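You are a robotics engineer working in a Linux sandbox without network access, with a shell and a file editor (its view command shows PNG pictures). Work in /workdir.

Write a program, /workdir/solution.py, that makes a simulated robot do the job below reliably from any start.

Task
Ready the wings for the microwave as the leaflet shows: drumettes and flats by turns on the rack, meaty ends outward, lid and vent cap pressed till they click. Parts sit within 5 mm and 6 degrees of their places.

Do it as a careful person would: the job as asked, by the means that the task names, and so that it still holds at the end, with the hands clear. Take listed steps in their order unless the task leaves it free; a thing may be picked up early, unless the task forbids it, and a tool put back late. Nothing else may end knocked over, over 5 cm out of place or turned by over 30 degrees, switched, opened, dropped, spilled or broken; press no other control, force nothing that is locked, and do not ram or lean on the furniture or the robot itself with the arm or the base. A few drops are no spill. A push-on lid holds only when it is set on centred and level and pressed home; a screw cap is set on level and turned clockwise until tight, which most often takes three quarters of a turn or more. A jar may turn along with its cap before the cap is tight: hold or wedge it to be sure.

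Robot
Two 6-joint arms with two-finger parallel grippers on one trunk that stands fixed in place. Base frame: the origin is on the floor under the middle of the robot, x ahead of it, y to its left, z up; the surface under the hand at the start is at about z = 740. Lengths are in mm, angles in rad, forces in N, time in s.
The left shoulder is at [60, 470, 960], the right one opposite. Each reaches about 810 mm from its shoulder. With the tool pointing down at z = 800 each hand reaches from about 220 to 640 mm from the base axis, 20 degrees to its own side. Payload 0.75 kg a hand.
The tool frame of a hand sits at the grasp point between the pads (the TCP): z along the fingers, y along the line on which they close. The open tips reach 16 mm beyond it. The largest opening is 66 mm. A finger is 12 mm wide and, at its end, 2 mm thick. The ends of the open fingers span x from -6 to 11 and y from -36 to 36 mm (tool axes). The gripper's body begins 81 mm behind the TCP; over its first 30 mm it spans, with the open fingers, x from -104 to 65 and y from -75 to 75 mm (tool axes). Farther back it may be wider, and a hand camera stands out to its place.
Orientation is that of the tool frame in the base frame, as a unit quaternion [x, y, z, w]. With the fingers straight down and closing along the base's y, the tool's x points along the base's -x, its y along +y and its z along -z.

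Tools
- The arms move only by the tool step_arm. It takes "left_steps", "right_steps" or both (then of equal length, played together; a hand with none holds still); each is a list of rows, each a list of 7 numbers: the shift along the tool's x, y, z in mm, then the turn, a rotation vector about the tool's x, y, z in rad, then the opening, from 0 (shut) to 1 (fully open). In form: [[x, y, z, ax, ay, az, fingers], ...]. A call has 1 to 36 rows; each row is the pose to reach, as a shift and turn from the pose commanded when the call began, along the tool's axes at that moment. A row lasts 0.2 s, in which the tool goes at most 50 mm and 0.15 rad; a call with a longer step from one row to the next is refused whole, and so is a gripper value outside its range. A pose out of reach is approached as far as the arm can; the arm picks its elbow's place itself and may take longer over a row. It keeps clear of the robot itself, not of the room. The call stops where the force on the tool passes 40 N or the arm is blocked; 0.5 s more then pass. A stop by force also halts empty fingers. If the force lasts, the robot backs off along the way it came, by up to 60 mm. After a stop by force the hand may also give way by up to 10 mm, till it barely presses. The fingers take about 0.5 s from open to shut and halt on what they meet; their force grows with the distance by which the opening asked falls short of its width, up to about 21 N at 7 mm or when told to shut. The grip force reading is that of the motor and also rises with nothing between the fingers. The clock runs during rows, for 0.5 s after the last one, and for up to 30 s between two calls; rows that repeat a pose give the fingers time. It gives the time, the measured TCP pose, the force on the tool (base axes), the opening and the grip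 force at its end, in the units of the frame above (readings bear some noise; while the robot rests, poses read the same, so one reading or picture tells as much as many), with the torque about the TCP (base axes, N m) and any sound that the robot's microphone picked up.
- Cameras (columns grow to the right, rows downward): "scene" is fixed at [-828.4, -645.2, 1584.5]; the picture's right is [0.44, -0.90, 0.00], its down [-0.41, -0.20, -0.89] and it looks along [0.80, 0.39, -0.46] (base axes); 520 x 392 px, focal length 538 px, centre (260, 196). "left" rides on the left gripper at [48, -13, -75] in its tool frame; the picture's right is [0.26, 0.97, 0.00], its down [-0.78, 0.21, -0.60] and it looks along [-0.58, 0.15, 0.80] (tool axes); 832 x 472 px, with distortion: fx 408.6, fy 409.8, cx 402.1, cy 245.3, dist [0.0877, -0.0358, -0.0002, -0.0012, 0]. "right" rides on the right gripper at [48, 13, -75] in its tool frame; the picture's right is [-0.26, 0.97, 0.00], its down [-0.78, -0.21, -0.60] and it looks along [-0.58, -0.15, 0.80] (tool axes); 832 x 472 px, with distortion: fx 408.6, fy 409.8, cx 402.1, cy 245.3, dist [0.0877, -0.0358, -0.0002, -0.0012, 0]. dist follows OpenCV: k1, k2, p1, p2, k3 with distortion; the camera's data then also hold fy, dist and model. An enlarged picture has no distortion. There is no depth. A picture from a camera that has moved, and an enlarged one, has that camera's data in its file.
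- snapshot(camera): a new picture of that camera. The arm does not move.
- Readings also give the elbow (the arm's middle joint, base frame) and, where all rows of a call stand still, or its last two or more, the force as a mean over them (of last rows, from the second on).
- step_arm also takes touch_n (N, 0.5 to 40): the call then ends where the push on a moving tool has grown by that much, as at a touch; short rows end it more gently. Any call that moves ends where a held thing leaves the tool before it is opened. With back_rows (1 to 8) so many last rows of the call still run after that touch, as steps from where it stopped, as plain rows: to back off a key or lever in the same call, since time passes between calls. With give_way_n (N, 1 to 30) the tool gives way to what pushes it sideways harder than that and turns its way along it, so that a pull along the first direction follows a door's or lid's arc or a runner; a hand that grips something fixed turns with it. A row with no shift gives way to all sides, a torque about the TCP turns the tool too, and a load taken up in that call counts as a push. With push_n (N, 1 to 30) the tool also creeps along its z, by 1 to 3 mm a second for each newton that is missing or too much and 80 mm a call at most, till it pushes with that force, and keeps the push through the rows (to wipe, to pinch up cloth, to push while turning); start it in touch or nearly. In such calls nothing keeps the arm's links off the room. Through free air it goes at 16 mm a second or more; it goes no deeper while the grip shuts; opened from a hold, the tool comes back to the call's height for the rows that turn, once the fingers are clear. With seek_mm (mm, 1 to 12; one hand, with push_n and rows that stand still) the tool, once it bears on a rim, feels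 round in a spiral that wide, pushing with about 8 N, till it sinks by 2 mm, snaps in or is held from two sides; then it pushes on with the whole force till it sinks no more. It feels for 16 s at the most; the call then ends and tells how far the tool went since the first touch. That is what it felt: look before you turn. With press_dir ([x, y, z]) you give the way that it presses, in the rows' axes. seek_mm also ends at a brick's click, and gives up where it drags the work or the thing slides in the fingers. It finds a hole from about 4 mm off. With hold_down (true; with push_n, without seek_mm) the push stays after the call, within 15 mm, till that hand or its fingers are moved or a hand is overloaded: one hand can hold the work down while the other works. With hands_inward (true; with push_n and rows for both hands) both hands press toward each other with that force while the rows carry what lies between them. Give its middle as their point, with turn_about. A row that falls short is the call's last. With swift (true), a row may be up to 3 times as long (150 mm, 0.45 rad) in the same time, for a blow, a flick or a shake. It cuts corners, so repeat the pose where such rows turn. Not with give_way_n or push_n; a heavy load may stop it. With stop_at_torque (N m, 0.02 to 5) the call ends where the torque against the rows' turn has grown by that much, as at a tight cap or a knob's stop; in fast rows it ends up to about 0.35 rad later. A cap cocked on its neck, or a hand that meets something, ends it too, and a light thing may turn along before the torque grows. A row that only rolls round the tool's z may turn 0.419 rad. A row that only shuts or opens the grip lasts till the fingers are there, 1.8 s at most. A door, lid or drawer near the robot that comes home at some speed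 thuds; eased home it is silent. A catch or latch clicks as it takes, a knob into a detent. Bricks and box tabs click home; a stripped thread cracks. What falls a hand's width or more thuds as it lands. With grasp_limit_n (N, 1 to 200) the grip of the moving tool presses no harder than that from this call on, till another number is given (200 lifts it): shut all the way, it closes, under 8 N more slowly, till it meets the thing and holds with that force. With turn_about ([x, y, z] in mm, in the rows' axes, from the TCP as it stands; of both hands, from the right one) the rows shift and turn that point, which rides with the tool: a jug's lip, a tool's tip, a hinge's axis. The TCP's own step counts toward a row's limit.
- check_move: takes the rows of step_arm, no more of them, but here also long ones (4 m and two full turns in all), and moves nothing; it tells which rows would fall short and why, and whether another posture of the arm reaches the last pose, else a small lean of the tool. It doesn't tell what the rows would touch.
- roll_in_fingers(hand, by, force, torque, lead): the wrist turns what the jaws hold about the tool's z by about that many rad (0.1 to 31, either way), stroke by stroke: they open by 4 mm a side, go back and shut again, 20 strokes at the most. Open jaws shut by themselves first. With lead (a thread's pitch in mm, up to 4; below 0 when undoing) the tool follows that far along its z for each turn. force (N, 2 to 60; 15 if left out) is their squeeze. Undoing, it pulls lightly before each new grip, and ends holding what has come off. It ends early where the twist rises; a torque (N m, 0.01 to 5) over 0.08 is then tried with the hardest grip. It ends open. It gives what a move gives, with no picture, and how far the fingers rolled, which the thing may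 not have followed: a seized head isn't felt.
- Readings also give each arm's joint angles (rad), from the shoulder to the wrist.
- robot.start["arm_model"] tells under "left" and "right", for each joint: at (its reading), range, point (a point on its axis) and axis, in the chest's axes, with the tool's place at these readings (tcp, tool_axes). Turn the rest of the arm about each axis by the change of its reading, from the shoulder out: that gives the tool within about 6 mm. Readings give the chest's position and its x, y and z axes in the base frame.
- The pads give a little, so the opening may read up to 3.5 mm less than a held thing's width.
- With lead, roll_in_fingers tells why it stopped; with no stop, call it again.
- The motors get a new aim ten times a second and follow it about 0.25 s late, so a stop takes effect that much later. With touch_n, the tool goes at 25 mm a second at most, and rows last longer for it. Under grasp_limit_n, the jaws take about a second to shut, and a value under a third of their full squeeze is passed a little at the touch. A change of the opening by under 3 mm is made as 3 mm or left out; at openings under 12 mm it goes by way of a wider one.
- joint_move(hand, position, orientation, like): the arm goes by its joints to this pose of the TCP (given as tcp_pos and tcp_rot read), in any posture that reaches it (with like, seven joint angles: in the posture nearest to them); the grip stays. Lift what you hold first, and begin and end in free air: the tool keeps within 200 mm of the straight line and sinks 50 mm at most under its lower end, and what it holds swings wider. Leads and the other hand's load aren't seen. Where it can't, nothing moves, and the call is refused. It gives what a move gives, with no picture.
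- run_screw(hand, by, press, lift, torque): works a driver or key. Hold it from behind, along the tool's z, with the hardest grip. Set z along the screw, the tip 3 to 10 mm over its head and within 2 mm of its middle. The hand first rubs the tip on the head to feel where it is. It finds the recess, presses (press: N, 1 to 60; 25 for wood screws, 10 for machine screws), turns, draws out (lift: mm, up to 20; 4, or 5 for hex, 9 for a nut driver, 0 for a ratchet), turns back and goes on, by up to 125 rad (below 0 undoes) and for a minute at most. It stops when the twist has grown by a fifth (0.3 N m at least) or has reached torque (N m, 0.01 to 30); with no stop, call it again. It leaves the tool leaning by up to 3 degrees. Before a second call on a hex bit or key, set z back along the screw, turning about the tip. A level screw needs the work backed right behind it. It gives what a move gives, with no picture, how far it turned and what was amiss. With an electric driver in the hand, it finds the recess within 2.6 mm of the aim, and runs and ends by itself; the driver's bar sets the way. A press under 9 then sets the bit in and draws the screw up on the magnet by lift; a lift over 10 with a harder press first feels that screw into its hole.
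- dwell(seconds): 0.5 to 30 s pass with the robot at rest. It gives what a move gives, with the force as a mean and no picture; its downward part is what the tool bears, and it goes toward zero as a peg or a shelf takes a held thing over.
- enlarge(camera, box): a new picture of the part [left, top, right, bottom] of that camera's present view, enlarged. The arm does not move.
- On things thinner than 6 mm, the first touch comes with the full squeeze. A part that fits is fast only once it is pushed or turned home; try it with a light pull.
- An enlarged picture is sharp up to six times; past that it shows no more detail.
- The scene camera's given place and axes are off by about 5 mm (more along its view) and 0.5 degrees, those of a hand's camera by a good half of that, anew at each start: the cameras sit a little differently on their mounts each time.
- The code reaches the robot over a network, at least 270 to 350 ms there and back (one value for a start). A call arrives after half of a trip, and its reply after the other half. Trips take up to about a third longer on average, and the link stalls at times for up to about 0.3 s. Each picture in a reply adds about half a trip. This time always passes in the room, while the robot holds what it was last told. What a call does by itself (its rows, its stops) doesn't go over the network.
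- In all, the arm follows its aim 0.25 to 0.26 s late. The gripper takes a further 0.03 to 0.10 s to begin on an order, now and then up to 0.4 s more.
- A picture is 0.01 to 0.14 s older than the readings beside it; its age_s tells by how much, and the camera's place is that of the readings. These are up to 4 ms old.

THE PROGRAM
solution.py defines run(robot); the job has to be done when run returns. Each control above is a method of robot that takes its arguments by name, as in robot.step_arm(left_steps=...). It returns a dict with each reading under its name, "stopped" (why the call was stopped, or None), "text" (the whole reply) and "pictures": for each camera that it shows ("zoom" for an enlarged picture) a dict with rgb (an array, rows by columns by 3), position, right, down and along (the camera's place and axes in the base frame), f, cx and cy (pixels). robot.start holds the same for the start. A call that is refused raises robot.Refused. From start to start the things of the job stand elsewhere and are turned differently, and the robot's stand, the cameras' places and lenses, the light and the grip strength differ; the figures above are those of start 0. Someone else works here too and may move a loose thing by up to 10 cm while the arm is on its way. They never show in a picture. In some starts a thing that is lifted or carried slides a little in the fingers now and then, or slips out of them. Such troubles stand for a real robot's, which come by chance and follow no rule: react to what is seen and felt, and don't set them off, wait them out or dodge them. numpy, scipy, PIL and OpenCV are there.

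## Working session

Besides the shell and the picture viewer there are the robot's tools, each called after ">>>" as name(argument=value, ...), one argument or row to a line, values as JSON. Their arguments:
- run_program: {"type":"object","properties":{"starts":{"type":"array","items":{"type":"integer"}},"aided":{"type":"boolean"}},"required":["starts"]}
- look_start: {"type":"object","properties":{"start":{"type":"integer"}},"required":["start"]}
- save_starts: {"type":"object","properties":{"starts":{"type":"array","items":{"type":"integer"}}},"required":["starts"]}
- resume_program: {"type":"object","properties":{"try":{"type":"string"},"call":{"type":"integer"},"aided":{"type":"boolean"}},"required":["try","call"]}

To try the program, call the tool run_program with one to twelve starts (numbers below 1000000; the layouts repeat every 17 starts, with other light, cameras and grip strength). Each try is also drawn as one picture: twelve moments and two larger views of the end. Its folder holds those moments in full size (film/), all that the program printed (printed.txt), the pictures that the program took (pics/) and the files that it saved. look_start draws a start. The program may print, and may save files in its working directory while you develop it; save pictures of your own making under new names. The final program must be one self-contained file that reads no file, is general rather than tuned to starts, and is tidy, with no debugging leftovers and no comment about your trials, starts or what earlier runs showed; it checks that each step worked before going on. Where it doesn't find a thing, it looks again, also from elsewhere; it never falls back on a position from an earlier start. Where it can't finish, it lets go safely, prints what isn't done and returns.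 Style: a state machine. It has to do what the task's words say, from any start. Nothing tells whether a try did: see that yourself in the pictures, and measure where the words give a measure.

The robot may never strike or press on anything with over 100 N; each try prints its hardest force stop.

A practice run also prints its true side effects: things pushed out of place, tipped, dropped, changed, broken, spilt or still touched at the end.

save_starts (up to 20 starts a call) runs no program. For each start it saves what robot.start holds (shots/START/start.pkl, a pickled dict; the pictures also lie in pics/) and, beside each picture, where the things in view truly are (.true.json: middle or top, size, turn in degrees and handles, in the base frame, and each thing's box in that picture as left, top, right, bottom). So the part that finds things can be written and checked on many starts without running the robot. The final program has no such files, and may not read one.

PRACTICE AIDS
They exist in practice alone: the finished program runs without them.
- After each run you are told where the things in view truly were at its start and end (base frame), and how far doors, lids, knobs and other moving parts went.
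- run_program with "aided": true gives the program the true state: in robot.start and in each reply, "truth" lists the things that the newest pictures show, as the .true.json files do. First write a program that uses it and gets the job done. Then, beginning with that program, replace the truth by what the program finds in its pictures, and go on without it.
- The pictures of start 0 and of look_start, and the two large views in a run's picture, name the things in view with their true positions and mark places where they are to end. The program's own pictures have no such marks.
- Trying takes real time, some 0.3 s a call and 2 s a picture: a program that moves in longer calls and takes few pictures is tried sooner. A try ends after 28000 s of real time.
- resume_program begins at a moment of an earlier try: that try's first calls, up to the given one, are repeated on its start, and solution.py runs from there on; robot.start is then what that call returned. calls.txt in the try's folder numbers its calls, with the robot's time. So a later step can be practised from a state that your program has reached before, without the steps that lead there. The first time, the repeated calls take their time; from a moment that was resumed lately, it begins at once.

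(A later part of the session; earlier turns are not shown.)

>>> run_program(
  starts=[22,33,39,41],
  aided=true,
)

```text
start 22: the program ran to its end; ended at 2836 s after 1281 calls; force stops 0; side effects: none; picture: runs/032_start22/film.png
truly, at the start (base frame, mm): round baking dish middle [547.0, 30.0, 755.0], turned 74.0 degrees; crisping rack middle [708.0, 340.0, 752.0], turned -90.0 degrees; barbecue drumette middle [425.0, 435.0, 762.0], turned 4.0 degrees; honey wing flat middle [518.0, 371.0, 760.0], turned -3.0 degrees; barbecue drumette middle [424.0, 243.0, 762.0], turned 178.0 degrees; honey wing flat middle [518.0, 307.0, 760.0], turned 2.0 degrees; barbecue drumette middle [424.0, 371.0, 762.0], turned -177.0 degrees; honey wing flat middle [518.0, 435.0, 760.0], turned -5.0 degrees; barbecue drumette middle [425.0, 307.0, 762.0], turned 5.0 degrees; honey wing flat middle [519.0, 243.0, 760.0], turned 176.0 degrees; sauce pot middle [383.0, -174.0, 764.0], turned -66.0 degrees; splash cover middle [615.0, -303.0, 787.0], turned 108.0 degrees; sauce pot lid middle [380.0, -359.0, 751.0], turned -117.0 degrees; vent cap middle [364.0, -446.0, 748.0], turned 69.0 degrees; wing pan middle [471.0, 339.0, 747.0], turned -90.0 degrees
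truly, at the end (base frame, mm): round baking dish middle [453.0, -35.0, 755.0], turned 72.0 degrees; crisping rack middle [455.0, -33.0, 757.0], turned -92.0 degrees; barbecue drumette middle [451.0, -106.0, 767.0], turned 89.0 degrees; honey wing flat middle [405.0, 18.0, 765.0], turned -45.0 degrees; barbecue drumette middle [455.0, 39.0, 767.0], turned -90.0 degrees; barbecue drumette middle [383.0, -29.0, 767.0], turned -1.0 degrees; barbecue drumette middle [527.0, -37.0, 767.0], turned 179.0 degrees; honey wing flat middle [508.0, 15.0, 765.0], turned -137.0 degrees; sauce pot middle [455.0, -34.0, 773.0], turned -68.0 degrees; splash cover middle [453.0, -37.0, 809.0], turned 107.0 degrees; sauce pot lid middle [455.0, -34.0, 802.0], turned -52.0 degrees; vent cap middle [453.0, -37.0, 854.0], turned -167.0 degrees; wing pan middle [471.0, 339.0, 747.0], turned -90.0 degrees
drop drumette [395.  31. 757.  11.   0.]
drumettes on the rack: injected
drop drumette [ 434.  159.  740. -109.    0.]
drumettes on the rack: injected
drop flat [403.  14. 749. -44.   0.]
flats on the rack: injected
flats on the rack: the right arm stopped: out of reach
flats on the rack: the right arm stopped: out of reach
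flats on the rack: the right arm stopped: out of reach
drop flat [433. 126. 733. -34. 104.]
flats on the rack: injected
flats on the rack: the right arm stopped: stopped in row 8 (right hand): the held thing left the tool; the commanded pose is now the measured one
The wings are ready for the microwave.
calls 1282 looks 255 clock 2697.3 2835.6

start 33: the program ran to its end; ended at 2002 s after 894 calls; force stops 0; side effects: none; picture: runs/032_start33/film.png
truly, at the start (base frame, mm): round baking dish middle [540.0, -3.0, 755.0], turned -85.0 degrees; crisping rack middle [558.0, 290.0, 752.0], turned -90.0 degrees; barbecue drumette middle [281.0, 424.0, 762.0], turned 0.0 degrees; honey wing flat middle [369.0, 353.0, 760.0], turned -7.0 degrees; barbecue drumette middle [266.0, 233.0, 762.0], turned 174.0 degrees; honey wing flat middle [364.0, 290.0, 760.0], turned -2.0 degrees; barbecue drumette middle [275.0, 361.0, 762.0], turned 179.0 degrees; honey wing flat middle [374.0, 417.0, 760.0], turned -9.0 degrees; barbecue drumette middle [272.0, 296.0, 762.0], turned 1.0 degrees; honey wing flat middle [360.0, 225.0, 760.0], turned 172.0 degrees; sauce pot middle [465.0, -217.0, 764.0], turned 105.0 degrees; splash cover middle [550.0, -419.0, 787.0], turned -100.0 degrees; sauce pot lid middle [344.0, -90.0, 751.0], turned 134.0 degrees; vent cap middle [304.0, -299.0, 748.0], turned 19.0 degrees; wing pan middle [320.0, 325.0, 747.0], turned -94.0 degrees
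truly, at the end (base frame, mm): round baking dish middle [376.0, 6.0, 755.0], turned -86.0 degrees; crisping rack middle [377.0, 8.0, 757.0], turned -86.0 degrees; barbecue drumette middle [447.0, 12.0, 767.0], turned -175.0 degrees; honey wing flat middle [424.0, 60.0, 765.0], turned -130.0 degrees; barbecue drumette middle [373.0, 79.0, 767.0], turned -87.0 degrees; honey wing flat middle [324.0, 54.0, 765.0], turned -41.0 degrees; barbecue drumette middle [304.0, 2.0, 767.0], turned 4.0 degrees; honey wing flat middle [329.0, -46.0, 765.0], turned 50.0 degrees; barbecue drumette middle [382.0, -64.0, 767.0], turned 95.0 degrees; honey wing flat middle [432.0, -41.0, 765.0], turned 140.0 degrees; sauce pot middle [378.0, 8.0, 773.0], turned 150.0 degrees; splash cover middle [378.0, 7.0, 809.0], turned -100.0 degrees; sauce pot lid middle [378.0, 8.0, 802.0], turned 133.0 degrees; vent cap middle [378.0, 7.0, 854.0], turned 87.0 degrees; wing pan middle [320.0, 325.0, 747.0], turned -94.0 degrees
drop drumette [313.  -1. 736. 172.  98.]
drumettes on the rack: injected
The wings are ready for the microwave.
calls 895 looks 185 clock 1859.4 2001.5

start 39: the program ran to its end; ended at 4073 s after 1773 calls; force stops 0; side effects: none; picture: runs/032_start39/film.png
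truly, at the start (base frame, mm): round baking dish middle [547.0, 30.0, 755.0], turned 74.0 degrees; crisping rack middle [708.0, 340.0, 752.0], turned -90.0 degrees; barbecue drumette middle [425.0, 435.0, 762.0], turned 4.0 degrees; honey wing flat middle [518.0, 371.0, 760.0], turned -3.0 degrees; barbecue drumette middle [424.0, 243.0, 762.0], turned 178.0 degrees; honey wing flat middle [518.0, 307.0, 760.0], turned 2.0 degrees; barbecue drumette middle [424.0, 371.0, 762.0], turned -177.0 degrees; honey wing flat middle [518.0, 435.0, 760.0], turned -5.0 degrees; barbecue drumette middle [425.0, 307.0, 762.0], turned 5.0 degrees; honey wing flat middle [519.0, 243.0, 760.0], turned 176.0 degrees; sauce pot middle [383.0, -174.0, 764.0], turned -66.0 degrees; splash cover middle [615.0, -303.0, 787.0], turned 108.0 degrees; sauce pot lid middle [380.0, -359.0, 751.0], turned -117.0 degrees; vent cap middle [364.0, -446.0, 748.0], turned 69.0 degrees; wing pan middle [471.0, 339.0, 747.0], turned -90.0 degrees
truly, at the end (base frame, mm): round baking dish middle [453.0, -46.0, 755.0], turned 71.0 degrees; crisping rack middle [449.0, -45.0, 757.0], turned -92.0 degrees; barbecue drumette middle [377.0, -41.0, 767.0], turned 0.0 degrees; honey wing flat middle [398.0, -92.0, 765.0], turned 42.0 degrees; barbecue drumette middle [523.0, -48.0, 767.0], turned 179.0 degrees; honey wing flat middle [501.0, 3.0, 765.0], turned -136.0 degrees; barbecue drumette middle [448.0, -118.0, 767.0], turned 89.0 degrees; honey wing flat middle [500.0, -97.0, 765.0], turned 134.0 degrees; barbecue drumette middle [453.0, 27.0, 767.0], turned -90.0 degrees; honey wing flat middle [399.0, 7.0, 765.0], turned -45.0 degrees; sauce pot middle [450.0, -45.0, 773.0], turned -67.0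 degrees; splash cover middle [453.0, -47.0, 809.0], turned 107.0 degrees; sauce pot lid middle [450.0, -45.0, 802.0], turned -52.0 degrees; vent cap middle [453.0, -47.0, 854.0], turned -180.0 degrees; wing pan middle [471.0, 339.0, 747.0], turned -90.0 degrees
drop drumette [432. -84. 741. 156.  41.]
drumettes on the rack: injected
drop drumette [ 481. -200.  726.   84.  109.]
drumettes on the rack: injected
drop drumette [409. 290. 744.  -7.   8.]
drumettes on the rack: injected
drop drumette [390. -44. 739.   3.  53.]
drumettes on the rack: injected
drumettes on the rack: the drumette is no longer where it was
drumettes on the rack: the drumette is no longer where it was
drumettes on the rack: the drumette is no longer where it was
drumettes on the rack: the drumette is no longer where it was
drumettes on the rack: the drumette is no longer where it was
drumettes on the rack: the drumette is no longer where it was
flats on the rack: the right arm stopped: stopped in row 17 (right hand): the held thing left the tool; the commanded pose is now the measured one
The wings are ready for the microwave.
calls 1774 looks 369 clock 3922.8 4072.8

start 41: the program ran to its end; ended at 1960 s after 835 calls; force stops 0; side effects: none; picture: runs/032_start41/film.png
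truly, at the start (base frame, mm): round baking dish middle [406.0, -82.0, 755.0], turned 89.0 degrees; crisping rack middle [676.0, 185.0, 752.0], turned -81.0 degrees; honey wing flat middle [394.0, 272.0, 760.0], turned 0.0 degrees; barbecue drumette middle [307.0, 139.0, 762.0], turned -179.0 degrees; honey wing flat middle [397.0, 208.0, 760.0], turned 5.0 degrees; barbecue drumette middle [300.0, 267.0, 762.0], turned -174.0 degrees; honey wing flat middle [391.0, 336.0, 760.0], turned -2.0 degrees; barbecue drumette middle [305.0, 202.0, 762.0], turned 8.0 degrees; honey wing flat middle [402.0, 144.0, 760.0], turned 179.0 degrees; sauce pot middle [283.0, -341.0, 764.0], turned -84.0 degrees; splash cover middle [568.0, -363.0, 787.0], turned -91.0 degrees; sauce pot lid middle [369.0, -341.0, 751.0], turned 59.0 degrees; vent cap middle [380.0, -440.0, 748.0], turned 57.0 degrees; wing pan middle [349.0, 237.0, 747.0], turned -87.0 degrees
truly, at the end (base frame, mm): round baking dish middle [368.0, -40.0, 755.0], turned 88.0 degrees; crisping rack middle [369.0, -42.0, 757.0], turned -82.0 degrees; barbecue drumette middle [360.0, 30.0, 767.0], turned -81.0 degrees; honey wing flat middle [326.0, -99.0, 765.0], turned 54.0 degrees; barbecue drumette middle [298.0, -51.0, 767.0], turned 9.0 degrees; honey wing flat middle [411.0, 16.0, 765.0], turned -126.0 degrees; barbecue drumette middle [441.0, -33.0, 767.0], turned -172.0 degrees; honey wing flat middle [428.0, -85.0, 765.0], turned 143.0 degrees; barbecue drumette middle [377.0, -113.0, 767.0], turned 99.0 degrees; honey wing flat middle [313.0, 2.0, 765.0], turned -36.0 degrees; sauce pot middle [369.0, -42.0, 773.0], turned 71.0 degrees; splash cover middle [369.0, -40.0, 809.0], turned -91.0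 degrees; sauce pot lid middle [369.0, -42.0, 802.0], turned 59.0 degrees; vent cap middle [369.0, -40.0, 854.0], turned 57.0 degrees; wing pan middle [349.0, 237.0, 747.0], turned -87.0 degrees
drop drumette [ 382. -118.  749.  107.    0.]
drumettes on the rack: injected
drop drumette [298. -52. 749.   0.   0.]
drumettes on the rack: injected
drop drumette [353.  33. 749. -80.   0.]
drumettes on the rack: injected
drop flat [ 407.   15.  749. -132.    0.]
flats on the rack: injected
The wings are ready for the microwave.
calls 836 looks 182 clock 1828.3 1959.9
```

```bash
cd /workdir; cat src/h_bench.py; cat dev/z7.py; cat dev/wrap.py
```

```text
# ---------------------------------------------------------------- looking for things

class Bench:
    """What is known of the things on the table, and how the arms look at them."""
    SEARCH = ((520, 220), (330, 220), (330, 470), (560, 470), (330, -30), (560, -30))

    def __init__(self, robot):
        self.arms = self.left, self.right = Arm(robot, "left"), Arm(robot, "right")
        self.places = {}  # the last known pose of each part
        self.platter = [DISH]  # the parts that are together
        self.astray = set()  # parts that may lie tilted, or on top of something
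        self.hold = None
        self.stays, self.new_stay = {}, itertools.count()

    def other(self, arm):
        return self.right if arm is self.left else self.left

    def nearest_arm(self, pose):
        return min(self.arms, key=lambda arm: norm(arm.linkage.shoulder - pose[:3, 3]))

    def park(self, arm):
        goal = frame(hand_rotation(0.0), arm.linkage.shoulder + [280, 0, 30])
        if apart(arm.tool, goal) > 40 or arm.tool[2, 3] < CLEAR:
            arm.travel(goal)

    def use(self, arm):
        """The arm, with the other one out of its way unless that holds something."""
        if not self.hold:
            self.park(self.other(arm))
        return arm

    def views(self, arm, target, distance, count=3, tilt=-0.15):
        """Views of a place, the first from as near the wished pose as can be reached, the others from elsewhere."""
        distances, headings, tilts = options(distance * np.array([1, 1.15, 1.3, 1.5, 1.8]),
                                             np.arange(-2.7, 2.71, 0.3), np.arange(-0.5, 0.71, 0.1))
        poses, cost = arm.vantages(np.array(target, float), distances, headings, tilts)
        cost += 3 * (distances / distance - 1) + 0.2 * headings ** 2 + 3 * (tilts - tilt) ** 2
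        if self.hold:
            cost[(apart(poses, self.hold.arm.tool) < 260) | (abs(headings) > 1.3)] = np.inf
        for _ in range(count):
            best = np.argmin(cost)
            if np.isfinite(cost[best]):
                self.use(arm).travel(poses[best])
                yield arm.look()
                cost[abs(headings - headings[best]) < 0.7] = np.inf

    def sweep(self, arm):
        """Views all over an arm's side of the table, each with its middle."""
        for x, y in self.SEARCH:
            middle = np.array([x, y * np.sign(arm.linkage.shoulder[1]), TABLE])
            for view in self.views(arm, middle, 450, 1):
                yield view, middle

    def screen(self, view, part, pose):
        """Mask of what hides a part that stands at this pose."""
        hidden = view.hidden.copy()
        axis = level(*(self.places[RACK] if part in MESHES else pose)[:2, 3], 0)
        if part in (DISH, RACK):
            hidden |= view.patches(GLAZES.values(), 6)
        if part is RACK and part in self.platter:
            hidden |= 1 - view.outline(carry(axis, circle(117, TABLE + DISH.height)))
        for top in self.platter if part in self.platter or part in MESHES else ():
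            if top.seat + top.height > part.seat + part.height + 5:
                hidden |= view.outline(top.hull(raised(axis, top.seat)), 5)
        return hidden

    def sight(self, arm, view, part, near, span):
        """The part's pose, if the view shows it within span of a place."""
        seated, known = part in self.platter, self.places.get(part)
        foot = part.seat if seated else TABLE
        doubt = 8 if len(arm.calibration.sightings) < 4 else 1
        spread = [5 + doubt, 5 + doubt, 1.5 * doubt, 0.008 * doubt, 0.008 * doubt, 0.05]
        if part in self.astray:
            foot, spread = known[2, 3], [8, 8, 12, 0.2, 0.2, 0.05]
        stencil = part.seated_stencil if seated and part.seated_stencil else part.stencil
        for guess in itertools.chain([] if known is None else [known], spot(view, stencil, near, span, foot)):
            if part in (DISH, COVER) and part not in self.astray:
                if see_through(view, guess) != (part is COVER and not seated):
                    continue
            fit = fit_part(view, part, guess, spread, self.screen(view, part, guess))
            if fit.share > 0.55 and fit.count > 15 and np.trace(fit.covariance[:2, :2]) < (1.5 * spread[2]) ** 2:
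                pose = fit.pose
                if part not in self.astray:
                    if part is RACK or not seated or (part is DISH and fit.share > 0.78):
                        pose = self.learn(arm, view, part, fit, foot, 4 + 4 * doubt)
                    pose = set_down(view, part, pose, foot)
                eighths = 0 if known is None else round((yaw_of(known) - yaw_of(pose)) / (np.pi / 4))
                self.places[part] = pose @ level(0, 0, 0, eighths * np.pi / 4)
                return self.places[part]
        return None

    def learn(self, arm, view, part, fit, foot, unmoved):
        """Calibrate on a part that stands level at a known height; gives its corrected pose."""
        stay, before = self.stays.get((arm, part), (None, None))
        if stay is None or apart(fit.pose, before) > unmoved:
            stay = next(self.new_stay)
        self.stays[arm, part] = stay, arm.calibration.learn(view, fit, stay, foot)
        return self.stays[arm, part][1]

    def sight_platter(self, arm, view, span=130, guides=(COVER, RACK, DISH)):
        """Note where the platter stands, by the first of the guides that the view shows."""
        before = dict(self.places)
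        for part in guides:
            if part in self.platter and self.sight(arm, view, part, before[part][:3, 3], span) is not None:
                moved = level(*(self.places[part] - before[part])[:2, 3], 0)
                self.places.update({other: moved @ before[other] for other in self.platter if other is not part})
                if self.hold and apart(self.hold.refuge, before[DISH]) < DISH.radius:
                    self.hold = self.hold._replace(refuge=moved @ self.hold.refuge)
                return True
        return False

    def spy(self, arm, view, part, near, span):
        """Whether the view shows a loose part, or the platter that holds it."""
        if part in self.platter and part in self.places:
            return self.sight_platter(arm, view, span)
        return self.sight(arm, view, part, near, span) is not None

    def leads(self, part, arms):
        """Places worth a close look: where the part was last seen, then where a search shows it."""
        if part in self.places:
            yield self.places[part]
        for arm in arms:
            for view, middle in self.sweep(arm):
                if self.spy(arm, view, part, middle, 330):
                    yield self.places[part]

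    def find(self, part, arm=None):
        """Find a part and look at it closely; gives the view that shows it."""
        for place in self.leads(part, (arm, self.other(arm)) if arm else (self.right, self.left)):
            looker = arm or self.nearest_arm(place)
            for view in self.views(looker, place[:3, 3] + [0, 0, part.height / 2], 200 + part.radius, 2):
                if self.spy(looker, view, part, place[:3, 3], 140):
                    return view
        raise Setback(f"the {part.name} is not to be seen")

    def align(self):
        """Swing the two arms' frames about their waists till they agree where the dish stands."""
        seen = []
        for arm in (self.right, self.left, self.right):
            self.find(DISH, arm)
            seen.append(self.places[DISH][:3, 3])
        if norm(seen[2] - seen[0]) > 6:
            raise Setback("the dish has moved")
        left, right = (np.cross([0, 0, 1], seen[2] - arm.linkage.shoulder) for arm in self.arms)
        swings = np.linalg.solve(np.array([left, -right]).T[:2], (seen[2] - seen[1])[:2])
        seers = {part: self.right if part in self.platter else self.nearest_arm(pose)
                 for part, pose in self.places.items()}
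        for arm, swing in zip(self.arms, swings):
            arm.calibration.swing += swing
            change = level(*arm.linkage.shoulder, swing) @ level(*-arm.linkage.shoulder)
            self.places.update({part: change @ self.places[part] for part in seers if seers[part] is arm})
        self.stays.clear()

    def calibrate(self, arm, part, count=8):
        """Look at a large part from postures that differ as much as they can."""
        self.find(part, arm)
        choices = options((250, 320, 390), np.arange(-1.5, 1.51, 0.25), np.arange(-0.4, 0.51, 0.15), (-0.35, 0, 0.35))
        tried = [arm.joints]
        while len(arm.calibration.sightings) <= count:
            if len(tried) > 2 * count:
                arm.calibration.reset()
                del self.places[part]
                raise Setback(f"the {part.name} is too hard to see")
            near = self.places[part][:3, 3]
            poses, strain = arm.vantages(near, *choices)
            poses = poses[strain < 1.2]
            novelty = norm((arm.calibration.joints(poses)[:, None] - tried) * [2, 1, 1, 1, 1, 0.7], axis=-1)
            arm.travel(poses[np.argmax(novelty.min(axis=1))])
            tried.append(arm.joints)
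            self.sight(arm, arm.look(), part, near, 140)

    def wings_in(self, view, centre, span, expected=()):
        """The wings that a view shows within span of a place; expected: poses at which some may lie."""
        likely = [(kind, [pose, pose @ level(0, 0, 0, np.pi)])
                  for pose in expected for kind in GLAZES if glaze_at(view, kind, pose) > 0.45]
        others = [(kind, guesses) for kind in GLAZES for guesses in wing_guesses(view, kind, centre, span, PAN_FLOOR)]
        wings = []
        for number, (kind, guesses) in enumerate(likely + others):
            if all(apart(guesses[0], wing.pose) > WING_SPACING for wing in wings if wing.share > GOOD_SHARE):
                guesses = [raised(pose, self.floor_under(view, pose) - pose[2, 3]) for pose in guesses]
                hidden = self.screen(view, kind, guesses[0])
                wing = fit_wing(view, kind, guesses, hidden)
                in_full = all(view.shows(view.project(carry(pose, 1.2 * BACK)), hidden).all() for pose in guesses)
                if wing.lie or (in_full and number >= len(likely)):
                    wings.append(wing)
        return [max((other for other in wings if apart(other.pose, wing.pose) < WING_SPACING),
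                    key=lambda other: other.share) for wing in consensus(wings)]

    def wings_near(self, arm, kind, place):
        """The wing of a kind that lies nearest to a place, and those around it, as seen from two sides."""
        sightings = []
        for view in self.views(arm, place[:3, 3] + [0, 0, 15], 240, 2):
            if apart(place, self.places[DISH]) < 200:
                self.sight_platter(arm, view, 30, (RACK, DISH))
            sightings += self.wings_in(view, place[:3, 3], 80)
        wings = sorted(consensus(sightings), key=lambda wing: (wing.kind is not kind, apart(wing.pose, place)))
        if not wings or wings[0].kind is not kind:
            raise Setback(f"the {kind.name} is no longer where it was")
        return wings[0], wings[1:]

    def floor_under(self, view, pose):
        """The height of what a wing lies on: the rack, the table or the pan."""
        if apart(pose, self.places[DISH]) < DISH.radius:
            return WING["seat"]
        around = view.project(carry(level(*pose[:2, 3], TABLE), circle(48, 0)))
        return TABLE if (view.sample("mint", around) > 0).mean() > 0.6 else PAN_FLOOR

    def clearance(self, views, grid, spared):
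        """For each point of a plan grid, how far the table's edge or the nearest thing but the spared body is."""
        bare = np.zeros(grid.shape[:2], bool)
        for view in views:
            pixels = view.project(grid + [0, 0, TABLE])
            behind = view.shows(pixels, 1 - view.outline(spared, 6))
            bare |= behind | (plan_view(view, "mint", grid, TABLE) > -0.5) & view.shows(pixels)
        bare = cv2.morphologyEx(bare.astype(np.uint8), cv2.MORPH_CLOSE, np.ones((3, 3)))
        for part, pose in self.places.items():
            if part not in self.platter:
                bare[norm(grid[..., :2] - pose[:2, 3], axis=-1) < part.radius + 8] = 0
        return distance_transform_edt(np.pad(bare, 1))[1:-1, 1:-1] * norm(grid[0, 1] - grid[0, 0])

def inject(r,J,H,P):
    rng=np.random.default_rng(int(abs(r.start['left_tcp_pos'][0]*10+r.start['right_tcp_pos'][1]*1000))); put=Hands.put; n=[0]
    def f(s,target,locate):
        arm,part=s.hold.arm,s.hold.part
        if part in MESHES and n[0]<4 and rng.random()<.4:
            n[0]+=1; a=s.hold.refuge; u=rng.choice([rng.uniform(0,.8),rng.uniform(.8,1.15),rng.uniform(.8,1.15)])
            place=raised(target,rng.uniform(45,70)); place[:2,3]=a[:2,3]+u*(target[:2,3]-a[:2,3])+rng.normal(0,8,2)
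            try: tool=s.stance(place)
            except Setback: tool=raised(arm.tool,40)
            tool=nudged(tool,np.r_[0,0,0,tool[:3,0]*rng.uniform(-.5,.5)+rng.normal(0,.12,3)])
            if not np.isfinite(arm.strain(tool)): tool=raised(arm.tool,40)
            arm.travel(tool,850); arm.grip(50); arm.move(raised(arm.tool,40)); arm.look()
            t=tru(r,part,tool[:3,3]); P('INJECTED DROP',part.name,'u %.2f'%u,t); print('drop',part.name,t)
            raise Setback('injected')
        return put(s,target,locate)
    Hands.put=f
def tline(r,part,pose):
    t=tru(r,part,pose[:3,3]) if part in MESHES else tru(r,part)
    if t is None: return 'no truth'
    return 'err %s yaw %.1f tilt %.1f/%.0f'%((pose[:3,3]-t[:3]).round(1),np.degrees(wrap(yaw_of(pose)-np.radians(t[3]),2*np.pi if part in MESHES else np.pi/4)),np.degrees(tilt_of(pose)),t[4])
_run=run
def run(robot):
    r=Logged(robot); watch(r); J=Job(r); H=J.hands; out=open('trace.txt','w'); last={}
    def P(*a): print(len(r.log)-1,'L%d'%(len(r.looks)-1),*a,file=out); out.flush()
    g=globals(); f0=g['fit_part']
    def fp(view,part,*a,**k):
        f=f0(view,part,*a,**k); last.setdefault('fits',[]).append('%.2f/%d'%(f.share,f.count)); return f
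    g['fit_part']=fp
    def fits(): return ' '.join(last.pop('fits',[]))
    spy(Bench,'sight',lambda res,s,arm,view,part,near,span:P('  sight',arm.side,part.name,None if res is None else '%s %s'%(res[:3,3].round(1),tline(r,part,res)),fits()))
    spy(Bench,'wings_in',lambda res,s,*a:(fits(),[P('  wing',w.kind.name,w.lie and round(w.lie.roll/DEG),'%.2f'%w.share,w.pose[:3,3].round(1),tline(r,w.kind,w.pose),'sure %.2f'%w.sure) for w in res]))
    spy(Hands,'look_in_hand',lambda res,s,**k:P('  held',s.hold.part.name,s.hold.pose[:3,3].round(1),(s.hold.arm.tool@s.hold.pose)[:3,3].round(1),tline(r,s.hold.part,s.hold.arm.tool@s.hold.pose),fits(),'w',s.hold.arm.width))
    spy(Hands,'approach',lambda res,s,arm,part,*a:P('approach',arm.side,part.name,'tool',res[1][:3,3].round(),'lean %.0f'%np.degrees(np.arccos(-res[1][2,2])),'q',arm.calibration.joints(res[1])))
    spy(Hands,'reach',lambda res,s,arm,tool,o:P(' reached',gap(tool,arm.tool)/[1,1,1,DEG,DEG,DEG]))
    spy(Hands,'lower',lambda res,s,t,h:P(' lowered',res,gap(t,s.hold.arm.tool@s.hold.pose)/[1,1,1,DEG,DEG,DEG],'q',s.hold.arm.joints,'F',s.hold.arm.reply[s.hold.arm.side+'_contact_force']))
    spy(Hands,'witness',lambda res,s:P('  witness',res,s.places[DISH][:3,3].round(1),tline(r,DISH,s.places[DISH]),fits()))
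    spy(Bench,'align',lambda res,s:P('aligned',[np.degrees(a.calibration.swing).round(2) for a in s.arms]))
    spy(Hands,'drag',lambda res,s,arm,step:P('dragged',arm.side,step))
    spy(Arm,'press',lambda res,a,f:P(' pressed',a.clicks,[(np.round(x[2][a.side+'_contact_force']),np.round(x[2][a.side+'_tcp_pos'],1)) for x in r.log[-5:] if a.side+'_tcp_pos' in x[2]]))
    spy(Arm,'take_in',lambda res,a,rep:[P('  !!',x) for x in odd(rep) if x and not x.startswith('stops so')])
    spy(Hands,'berths',lambda res,s,a,w:P('BERTHS',a.side,len(res[1])))
    spy(Hands,'cramped_plan',lambda res,s,a,w,o:P('CRAMPED',a.side,'%.1f'%res.cost,'obstr %.1f'%s.obstruction(res.tool,w.kind.width+14,w,o),(inv(w.pose)@res.tool)[:3,3],res.tool[:3,2],len(o)))
    spy(Hands,'approach_wing',lambda res,s,*a:P('  ready',res[2],'%.1f'%s.obstruction(res[1],res[0].kind.width+20,res[0],[])))
    spy(Hands,'roll_back',lambda res,s,a,w:P('ROLLED BACK',round(w.lie.roll/DEG)))
    if 'inject' in g: inject(r,J,H,P)
    spy(Job,'move_wing',lambda res,s,w,goal:P('MOVED',w.kind.name,'corrections',s.corrections))
    def wrapstate(name,f):
        def h():
            P('STATE',name,'cpu %.0f'%_tm.process_time())
            try: return f()
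            except Setback as e: P('SETBACK',e); raise
        return h
    J.states=[(n,wrapstate(n,f)) for n,f in J.states]
    try: J.run()
    except Exception: _tb.print_exc()
    finally: r.save(); print('calls',len(r.log),'looks',len(r.looks),'clock',H.left.reply['clock'],H.right.reply['clock'])


# ======== dev only
import pickle as _pk, time as _tm, traceback as _tb
np.set_printoptions(precision=2, suppress=True, linewidth=170)
class Logged:
    def __init__(s, robot):
        s._r=robot; s.start=robot.start; s.Refused=robot.Refused; s.log=[('start',None,s._strip(robot.start))]; s.truth={}; s.looks=[]; s.seen=[]
        s._truth(robot.start)
    def _strip(s,r):
        d={k:v for k,v in r.items() if k!='pictures'}
        d['pictures']={c:{k:v for k,v in p.items() if k!='rgb'} for c,p in r.get('pictures',{}).items()}
        return d
    def _truth(s,r):
        if r.get('truth') is not None: s.seen=r['truth']; s.truth.update({t['name']:t for t in r['truth']})
    def __getattr__(s,name):
        def call(**k):
            try: r=getattr(s._r,name)(**k)
            except s.Refused as e:
                s.log.append((name,k,{'refused':str(e),'pictures':{}})); raise
            s.log.append((name,k,s._strip(r))); s._truth(r); return r
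        return call
    def save(s): _pk.dump((s.log,s.looks),open('log.pkl','wb'))
def odd(reply):
    return [x for x in reply['text'].split('\n') if not x.startswith(('left_','right_','clock','chest','left joints','right joints','head '))]
NAMES={'dish':'round baking dish','rack':'crisping rack','pot':'sauce pot','lid':'sauce pot lid','cap':'vent cap','cover':'splash cover','drumette':'barbecue drumette','flat':'honey wing flat'}
UN=np.repeat([DEG,1,DEG,1,DEG],[6,3,3,1,2])
def spy(cls,name,fn):
    f=getattr(cls,name)
    def g(*a,**k):
        r=f(*a,**k); fn(r,*a,**k); return r
    setattr(cls,name,g)
def tru(r,part,near=None):
    ts=[t for t in r.seen if t['name']==NAMES[part.name]] or ([r.truth[NAMES[part.name]]] if NAMES[part.name] in r.truth and near is None else [])
    if not ts: return None
    t=ts[0] if near is None else min(ts,key=lambda t:norm(np.array(t['centre'][:2])-near[:2]))
    return np.array([*t['centre'][:2],t['foot_top_z'][0],t['yaw'],t['tilt']])
def watch(r):
    def rec(v,arm): r.looks.append(dict(call=len(r.log)-1,side=arm.side,error=arm.calibration.error.copy(),doubt=arm.calibration.doubt.copy(),swing=arm.calibration.swing,width=arm.width)); v.n=len(r.looks)-1
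    spy(Arm,'look',rec)
def restore(robot,run,call):
    """a Job as it was in an earlier aided run"""
    log,looks=_pk.load(open('/workdir/runs/'+run+'/log.pkl','rb')); now=robot.start
    r=Logged(robot); r.start=log[0][2]; r.log[0]=log[0]; watch(r); J=Job(r); H=J.hands
    cur=r.dwell(seconds=.5)
    for a in H.arms:
        l=[x for x in looks if x['side']==a.side and x['call']<=call][-1]; c=a.calibration
        c.error,c.doubt,c.swing=l['error'],l['doubt'],l['swing']; c.sightings=[None]*9; a.take_in(cur); a.command=a.reading; a.get_in_step()
    H.learn=lambda arm,view,part,fit,foot,u:fit.pose
    T={}
    for n,k,x in log[:call]: T.update({t['name']:t for t in x.get('truth') or []})
    for p in (DISH,RACK,POT,LID,COVER,CAP):
        t=T[NAMES[p.name]]; H.places[p]=level(*t['centre'][:2],t['foot_top_z'][0],np.radians(t['yaw']))
        if p is not DISH and apart(H.places[p],H.places[DISH])<20: H.platter.append(p); H.places[p][2,3]=p.seat
    return r,J,H
```

```bash
cd /workdir; python3 dev/chk.py 032 2>&1 | tail -60; for s in 22 33 39 41; do echo == $s; grep -E "INJECTED|SETBACK|CRAMPED|ready False|ROLLED|BERTHS|MOVED|!!" runs/032_start$s/trace.txt | cut -c1-170; done
```

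```text
032_start22 rack 2.8/z757 pot 1.0/z773 lid 0.0/z802 cover 2.0/z809 cap 0.0/z854 | bhbhbhbh 01234567 off 2.5 1.2 1.8 1.2 2.7 1.8 1.8 2.6 yaw 1 0 1 0 2 2 1 1 z 765,767
032_start33 rack 2.2/z757 pot 1.0/z773 lid 0.0/z802 cover 2.2/z809 cap 0.0/z854 | bhbhbhbh 01234567 off 1.2 2.8 1.3 1.6 1.0 0.8 2.4 1.5 yaw 1 1 1 1 -1 0 0 1 z 765,767
032_start39 rack 4.1/z757 pot 1.0/z773 lid 0.0/z802 cover 1.0/z809 cap 0.0/z854 | bhbhbhbh 01234567 off 2.5 2.6 3.1 0.4 1.8 1.6 1.8 1.7 yaw 1 1 1 1 2 2 2 -1 z 765,767
032_start41 rack 2.2/z757 pot 0.0/z773 lid 0.0/z802 cover 1.0/z809 cap 0.0/z854 | bhbhbhbh 01234567 off 2.0 2.3 1.9 1.5 1.9 1.5 1.1 0.4 yaw 1 0 0 1 1 1 1 1 z 765,767
== 22
245 L58   !! heard: snap
377 L83 INJECTED DROP drumette u 0.86 [395.  31. 757.  11.   0.]
377 L83 SETBACK injected
392 L86 CRAMPED left 1.0 obstr 0.0 [ 1.12 -4.   27.94] [-0.33 -0.07 -0.94] 0
392 L86 CRAMPED right 2.2 obstr 0.0 [-9.69 -7.11 31.69] [-0.15  0.21 -0.97] 0
403 L89 BERTHS left 71
409 L91 CRAMPED left 0.0 obstr 0.0 [-3.76 -4.   26.36] [-0.17 -0.03 -0.98] 0
478 L102 MOVED drumette corrections 1
524 L112 MOVED drumette corrections 1
556 L119 MOVED drumette corrections 1
594 L126 MOVED drumette corrections 1
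629 L133 MOVED drumette corrections 1
661 L138 INJECTED DROP drumette u 0.35 [ 434.  159.  740. -109.    0.]
661 L138 SETBACK injected
702 L145 MOVED drumette corrections 1
745 L153 MOVED flat corrections 1
779 L158 INJECTED DROP flat u 0.03 [403.  14. 749. -44.   0.]
779 L158 SETBACK injected
782 L158   !! right hand out of reach, approached as far as the arm can: row 6 (row 6: the arm is stretched; short by 5.0 mm and 0.0 rad)
784 L158   !! right hand out of reach, approached as far as the arm can: row 1 (row 1: the arm is stretched; short by 41.0 mm and 0.0 rad)
786 L158   !! right hand out of reach, approached as far as the arm can: row 1 (row 1: the arm is stretched; short by 38.0 mm and 0.0 rad)
820 L166 MOVED flat corrections 2
858 L173 MOVED flat corrections 2
884 L178 INJECTED DROP flat u 0.82 [433. 126. 733. -34. 104.]
884 L178 SETBACK injected
925 L185 MOVED flat corrections 2
961 L192 MOVED flat corrections 2
998 L199 MOVED flat corrections 2
1023 L203   !! stopped in row 8 (right hand): the held thing left the tool; the commanded pose is now the measured one
1023 L203 SETBACK the right arm stopped: stopped in row 8 (right hand): the held thing left the tool; the commanded pose is now the measured one
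1062 L211 MOVED flat corrections 3
1100 L218 MOVED flat corrections 3
1113 L221   ready False 0.0
1113 L221 CRAMPED left -0.8 obstr 0.0 [-1.5  0.  26. ] [ 0.  0. -1.] 0
1113 L221 CRAMPED right inf obstr 0.0 [ 0.5  -3.92 30.1 ] [-0.46  0.26 -0.85] 0
1123 L224 BERTHS left 69
1129 L226 CRAMPED left -0.6 obstr 0.0 [-1.5 -0.  26. ] [ 0.  0. -1.] 1
1170 L230 ROLLED BACK -104
1177 L232 MOVED flat corrections 4
1211 L239 MOVED flat corrections 4
1272 L253   !! heard: snap
== 33
310 L68   !! heard: snap
404 L85 INJECTED DROP drumette u 0.90 [313.  -1. 736. 172.  98.]
404 L85 SETBACK injected
418 L88 CRAMPED left -0.4 obstr 0.0 [-10.76   0.    26.36] [ 0.17 -0.02 -0.98] 0
418 L88 CRAMPED right 0.5 obstr 0.0 [-6.5  0.  26. ] [ 0.  0. -1.] 0
427 L91 BERTHS left 267
433 L93 CRAMPED left -0.7 obstr 0.1 [-18.5   0.   26. ] [ 0.  0. -1.] 0
479 L97 ROLLED BACK -98
516 L106 MOVED drumette corrections 1
553 L114 MOVED drumette corrections 2
604 L125 MOVED drumette corrections 2
642 L132 MOVED drumette corrections 2
673 L139 MOVED drumette corrections 2
714 L147 MOVED flat corrections 2
751 L154 MOVED flat corrections 2
782 L161 MOVED flat corrections 2
817 L168 MOVED flat corrections 2
885 L183   !! heard: snap
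== 39
256 L61   !! heard: snap
398 L89 MOVED drumette corrections 0
428 L94 INJECTED DROP drumette u 0.64 [432. -84. 741. 156.  41.]
428 L94 SETBACK injected
441 L97 CRAMPED left 15.1 obstr 11.5 [ 8.5   4.08 30.1 ] [ 0.5  -0.17 -0.85] 0
441 L97 CRAMPED right 2.3 obstr 0.0 [-31.71   7.    25.61] [-0.38  0.33 -0.87] 0
450 L100 BERTHS right 116
456 L102 CRAMPED right 2.5 obstr 0.0 [-31.71   7.    25.61] [-0.37  0.33 -0.87] 0
499 L106 ROLLED BACK -41
532 L114 INJECTED DROP drumette u 0.83 [ 481. -200.  726.   84.  109.]
532 L114 SETBACK injected
586 L125 MOVED drumette corrections 1
626 L133 MOVED drumette corrections 1
660 L140 MOVED drumette corrections 1
702 L148 MOVED drumette corrections 1
728 L153 INJECTED DROP drumette u 0.31 [409. 290. 744.  -7.   8.]
728 L153 SETBACK injected
789 L166 MOVED drumette corrections 1
818 L172 INJECTED DROP drumette u 1.08 [390. -44. 739.   3.  53.]
818 L172 SETBACK injected
831 L175 CRAMPED left -0.6 obstr 0.0 [-16.32   0.    27.23] [ 0.17  0.01 -0.98] 0
831 L175 CRAMPED right 0.3 obstr 0.0 [-10.76   0.    26.36] [-0.17 -0.01 -0.98] 0
843 L178 BERTHS left 70
849 L180 CRAMPED left -0.4 obstr 0.0 [-21.24  -0.    26.36] [ 0.17  0.   -0.98] 1
892 L184 ROLLED BACK 53
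940 L193 MOVED drumette corrections 3
987 L205 SETBACK the drumette is no longer where it was
1006 L210   ready False 0.0
1006 L210 CRAMPED left inf obstr 0.0 [-11.5   -3.92  30.1 ] [ 0.02 -0.53 -0.85] 0
1006 L210 CRAMPED right 0.3 obstr 0.0 [-13.5   0.   26. ] [ 0.  0. -1.] 0
1016 L213 BERTHS right 120
1022 L215 CRAMPED right 0.3 obstr 0.0 [-18.5   0.   26. ] [ 0.  0. -1.] 1
1038 L217   !! stopped in row 3 (right hand): the held thing left the tool; the commanded pose is now the measured one
1050 L219 SETBACK the drumette is no longer where it was
1068 L224 SETBACK the drumette is no longer where it was
1087 L229 SETBACK the drumette is no longer where it was
1106 L234 SETBACK the drumette is no longer where it was
1120 L238   ready False 0.0
1120 L238 CRAMPED left inf obstr 0.0 [-11.5   -3.92  30.1 ] [ 0.11 -0.52 -0.85] 0
1120 L238 CRAMPED right 0.3 obstr 0.0 [-18.5  -0.   26. ] [ 0.  0. -1.] 0
1130 L241 BERTHS right 120
1136 L243 CRAMPED right 0.2 obstr 0.0 [-13.5   0.   26. ] [ 0.  0. -1.] 1
1152 L245   !! stopped in row 6 (right hand): the held thing left the tool; the commanded pose is now the measured one
1162 L247 SETBACK the drumette is no longer where it was
1175 L251   ready False 0.0
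1175 L251 CRAMPED left inf obstr 0.0 [-11.5   -3.92  30.1 ] [-0.11  0.52 -0.85] 0
1175 L251 CRAMPED right 0.4 obstr 0.0 [-15.68  -0.    27.23] [-0.02  0.17 -0.98] 0
1185 L254 BERTHS right 119
1191 L256 CRAMPED right 0.4 obstr 0.0 [-13.5   0.   26. ] [ 0.  0. -1.] 1
1232 L260 ROLLED BACK -98
1239 L262 MOVED drumette corrections 6
1278 L270 MOVED drumette corrections 6
1331 L282 MOVED flat corrections 6
1374 L289 MOVED flat corrections 6
1408 L296 MOVED flat corrections 6
1434 L300   !! stopped in row 17 (right hand): the held thing left the tool; the commanded pose is now the measured one
1434 L300 SETBACK the right arm stopped: stopped in row 17 (right hand): the held thing left the tool; the commanded pose is now the measured one
1447 L303 CRAMPED left 3.9 obstr 3.8 [-7.01  3.18 32.41] [ 0.03 -0.39 -0.92] 0
1447 L303 CRAMPED right 4.6 obstr 3.6 [-9.19  3.18 30.82] [-0.07 -0.25 -0.97] 0
1459 L306 BERTHS left 68
1466 L308 CRAMPED left 4.1 obstr 3.8 [-0.01  3.18 32.41] [ 0.06 -0.39 -0.92] 2
1542 L320 MOVED flat corrections 7
1586 L330 MOVED flat corrections 7
1624 L338 MOVED flat corrections 7
1661 L345 MOVED flat corrections 7
1698 L353 MOVED flat corrections 7
1764 L367   !! heard: snap
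== 41
243 L59   !! heard: snap
311 L73 MOVED drumette corrections 0
337 L78 INJECTED DROP drumette u 1.11 [ 382. -118.  749.  107.    0.]
337 L78 SETBACK injected
375 L86 MOVED drumette corrections 1
416 L93 MOVED drumette corrections 1
446 L99 MOVED drumette corrections 1
477 L105 INJECTED DROP drumette u 1.00 [298. -52. 749.   0.   0.]
477 L105 SETBACK injected
515 L113 MOVED drumette corrections 2
554 L122 INJECTED DROP drumette u 1.00 [353.  33. 749. -80.   0.]
554 L122 SETBACK injected
588 L130 MOVED drumette corrections 3
624 L138 MOVED flat corrections 3
664 L145 MOVED flat corrections 3
688 L150 INJECTED DROP flat u 0.95 [ 407.   15.  749. -132.    0.]
688 L150 SETBACK injected
728 L158 MOVED flat corrections 4
764 L165 MOVED flat corrections 4
826 L180   !! heard: snap
```

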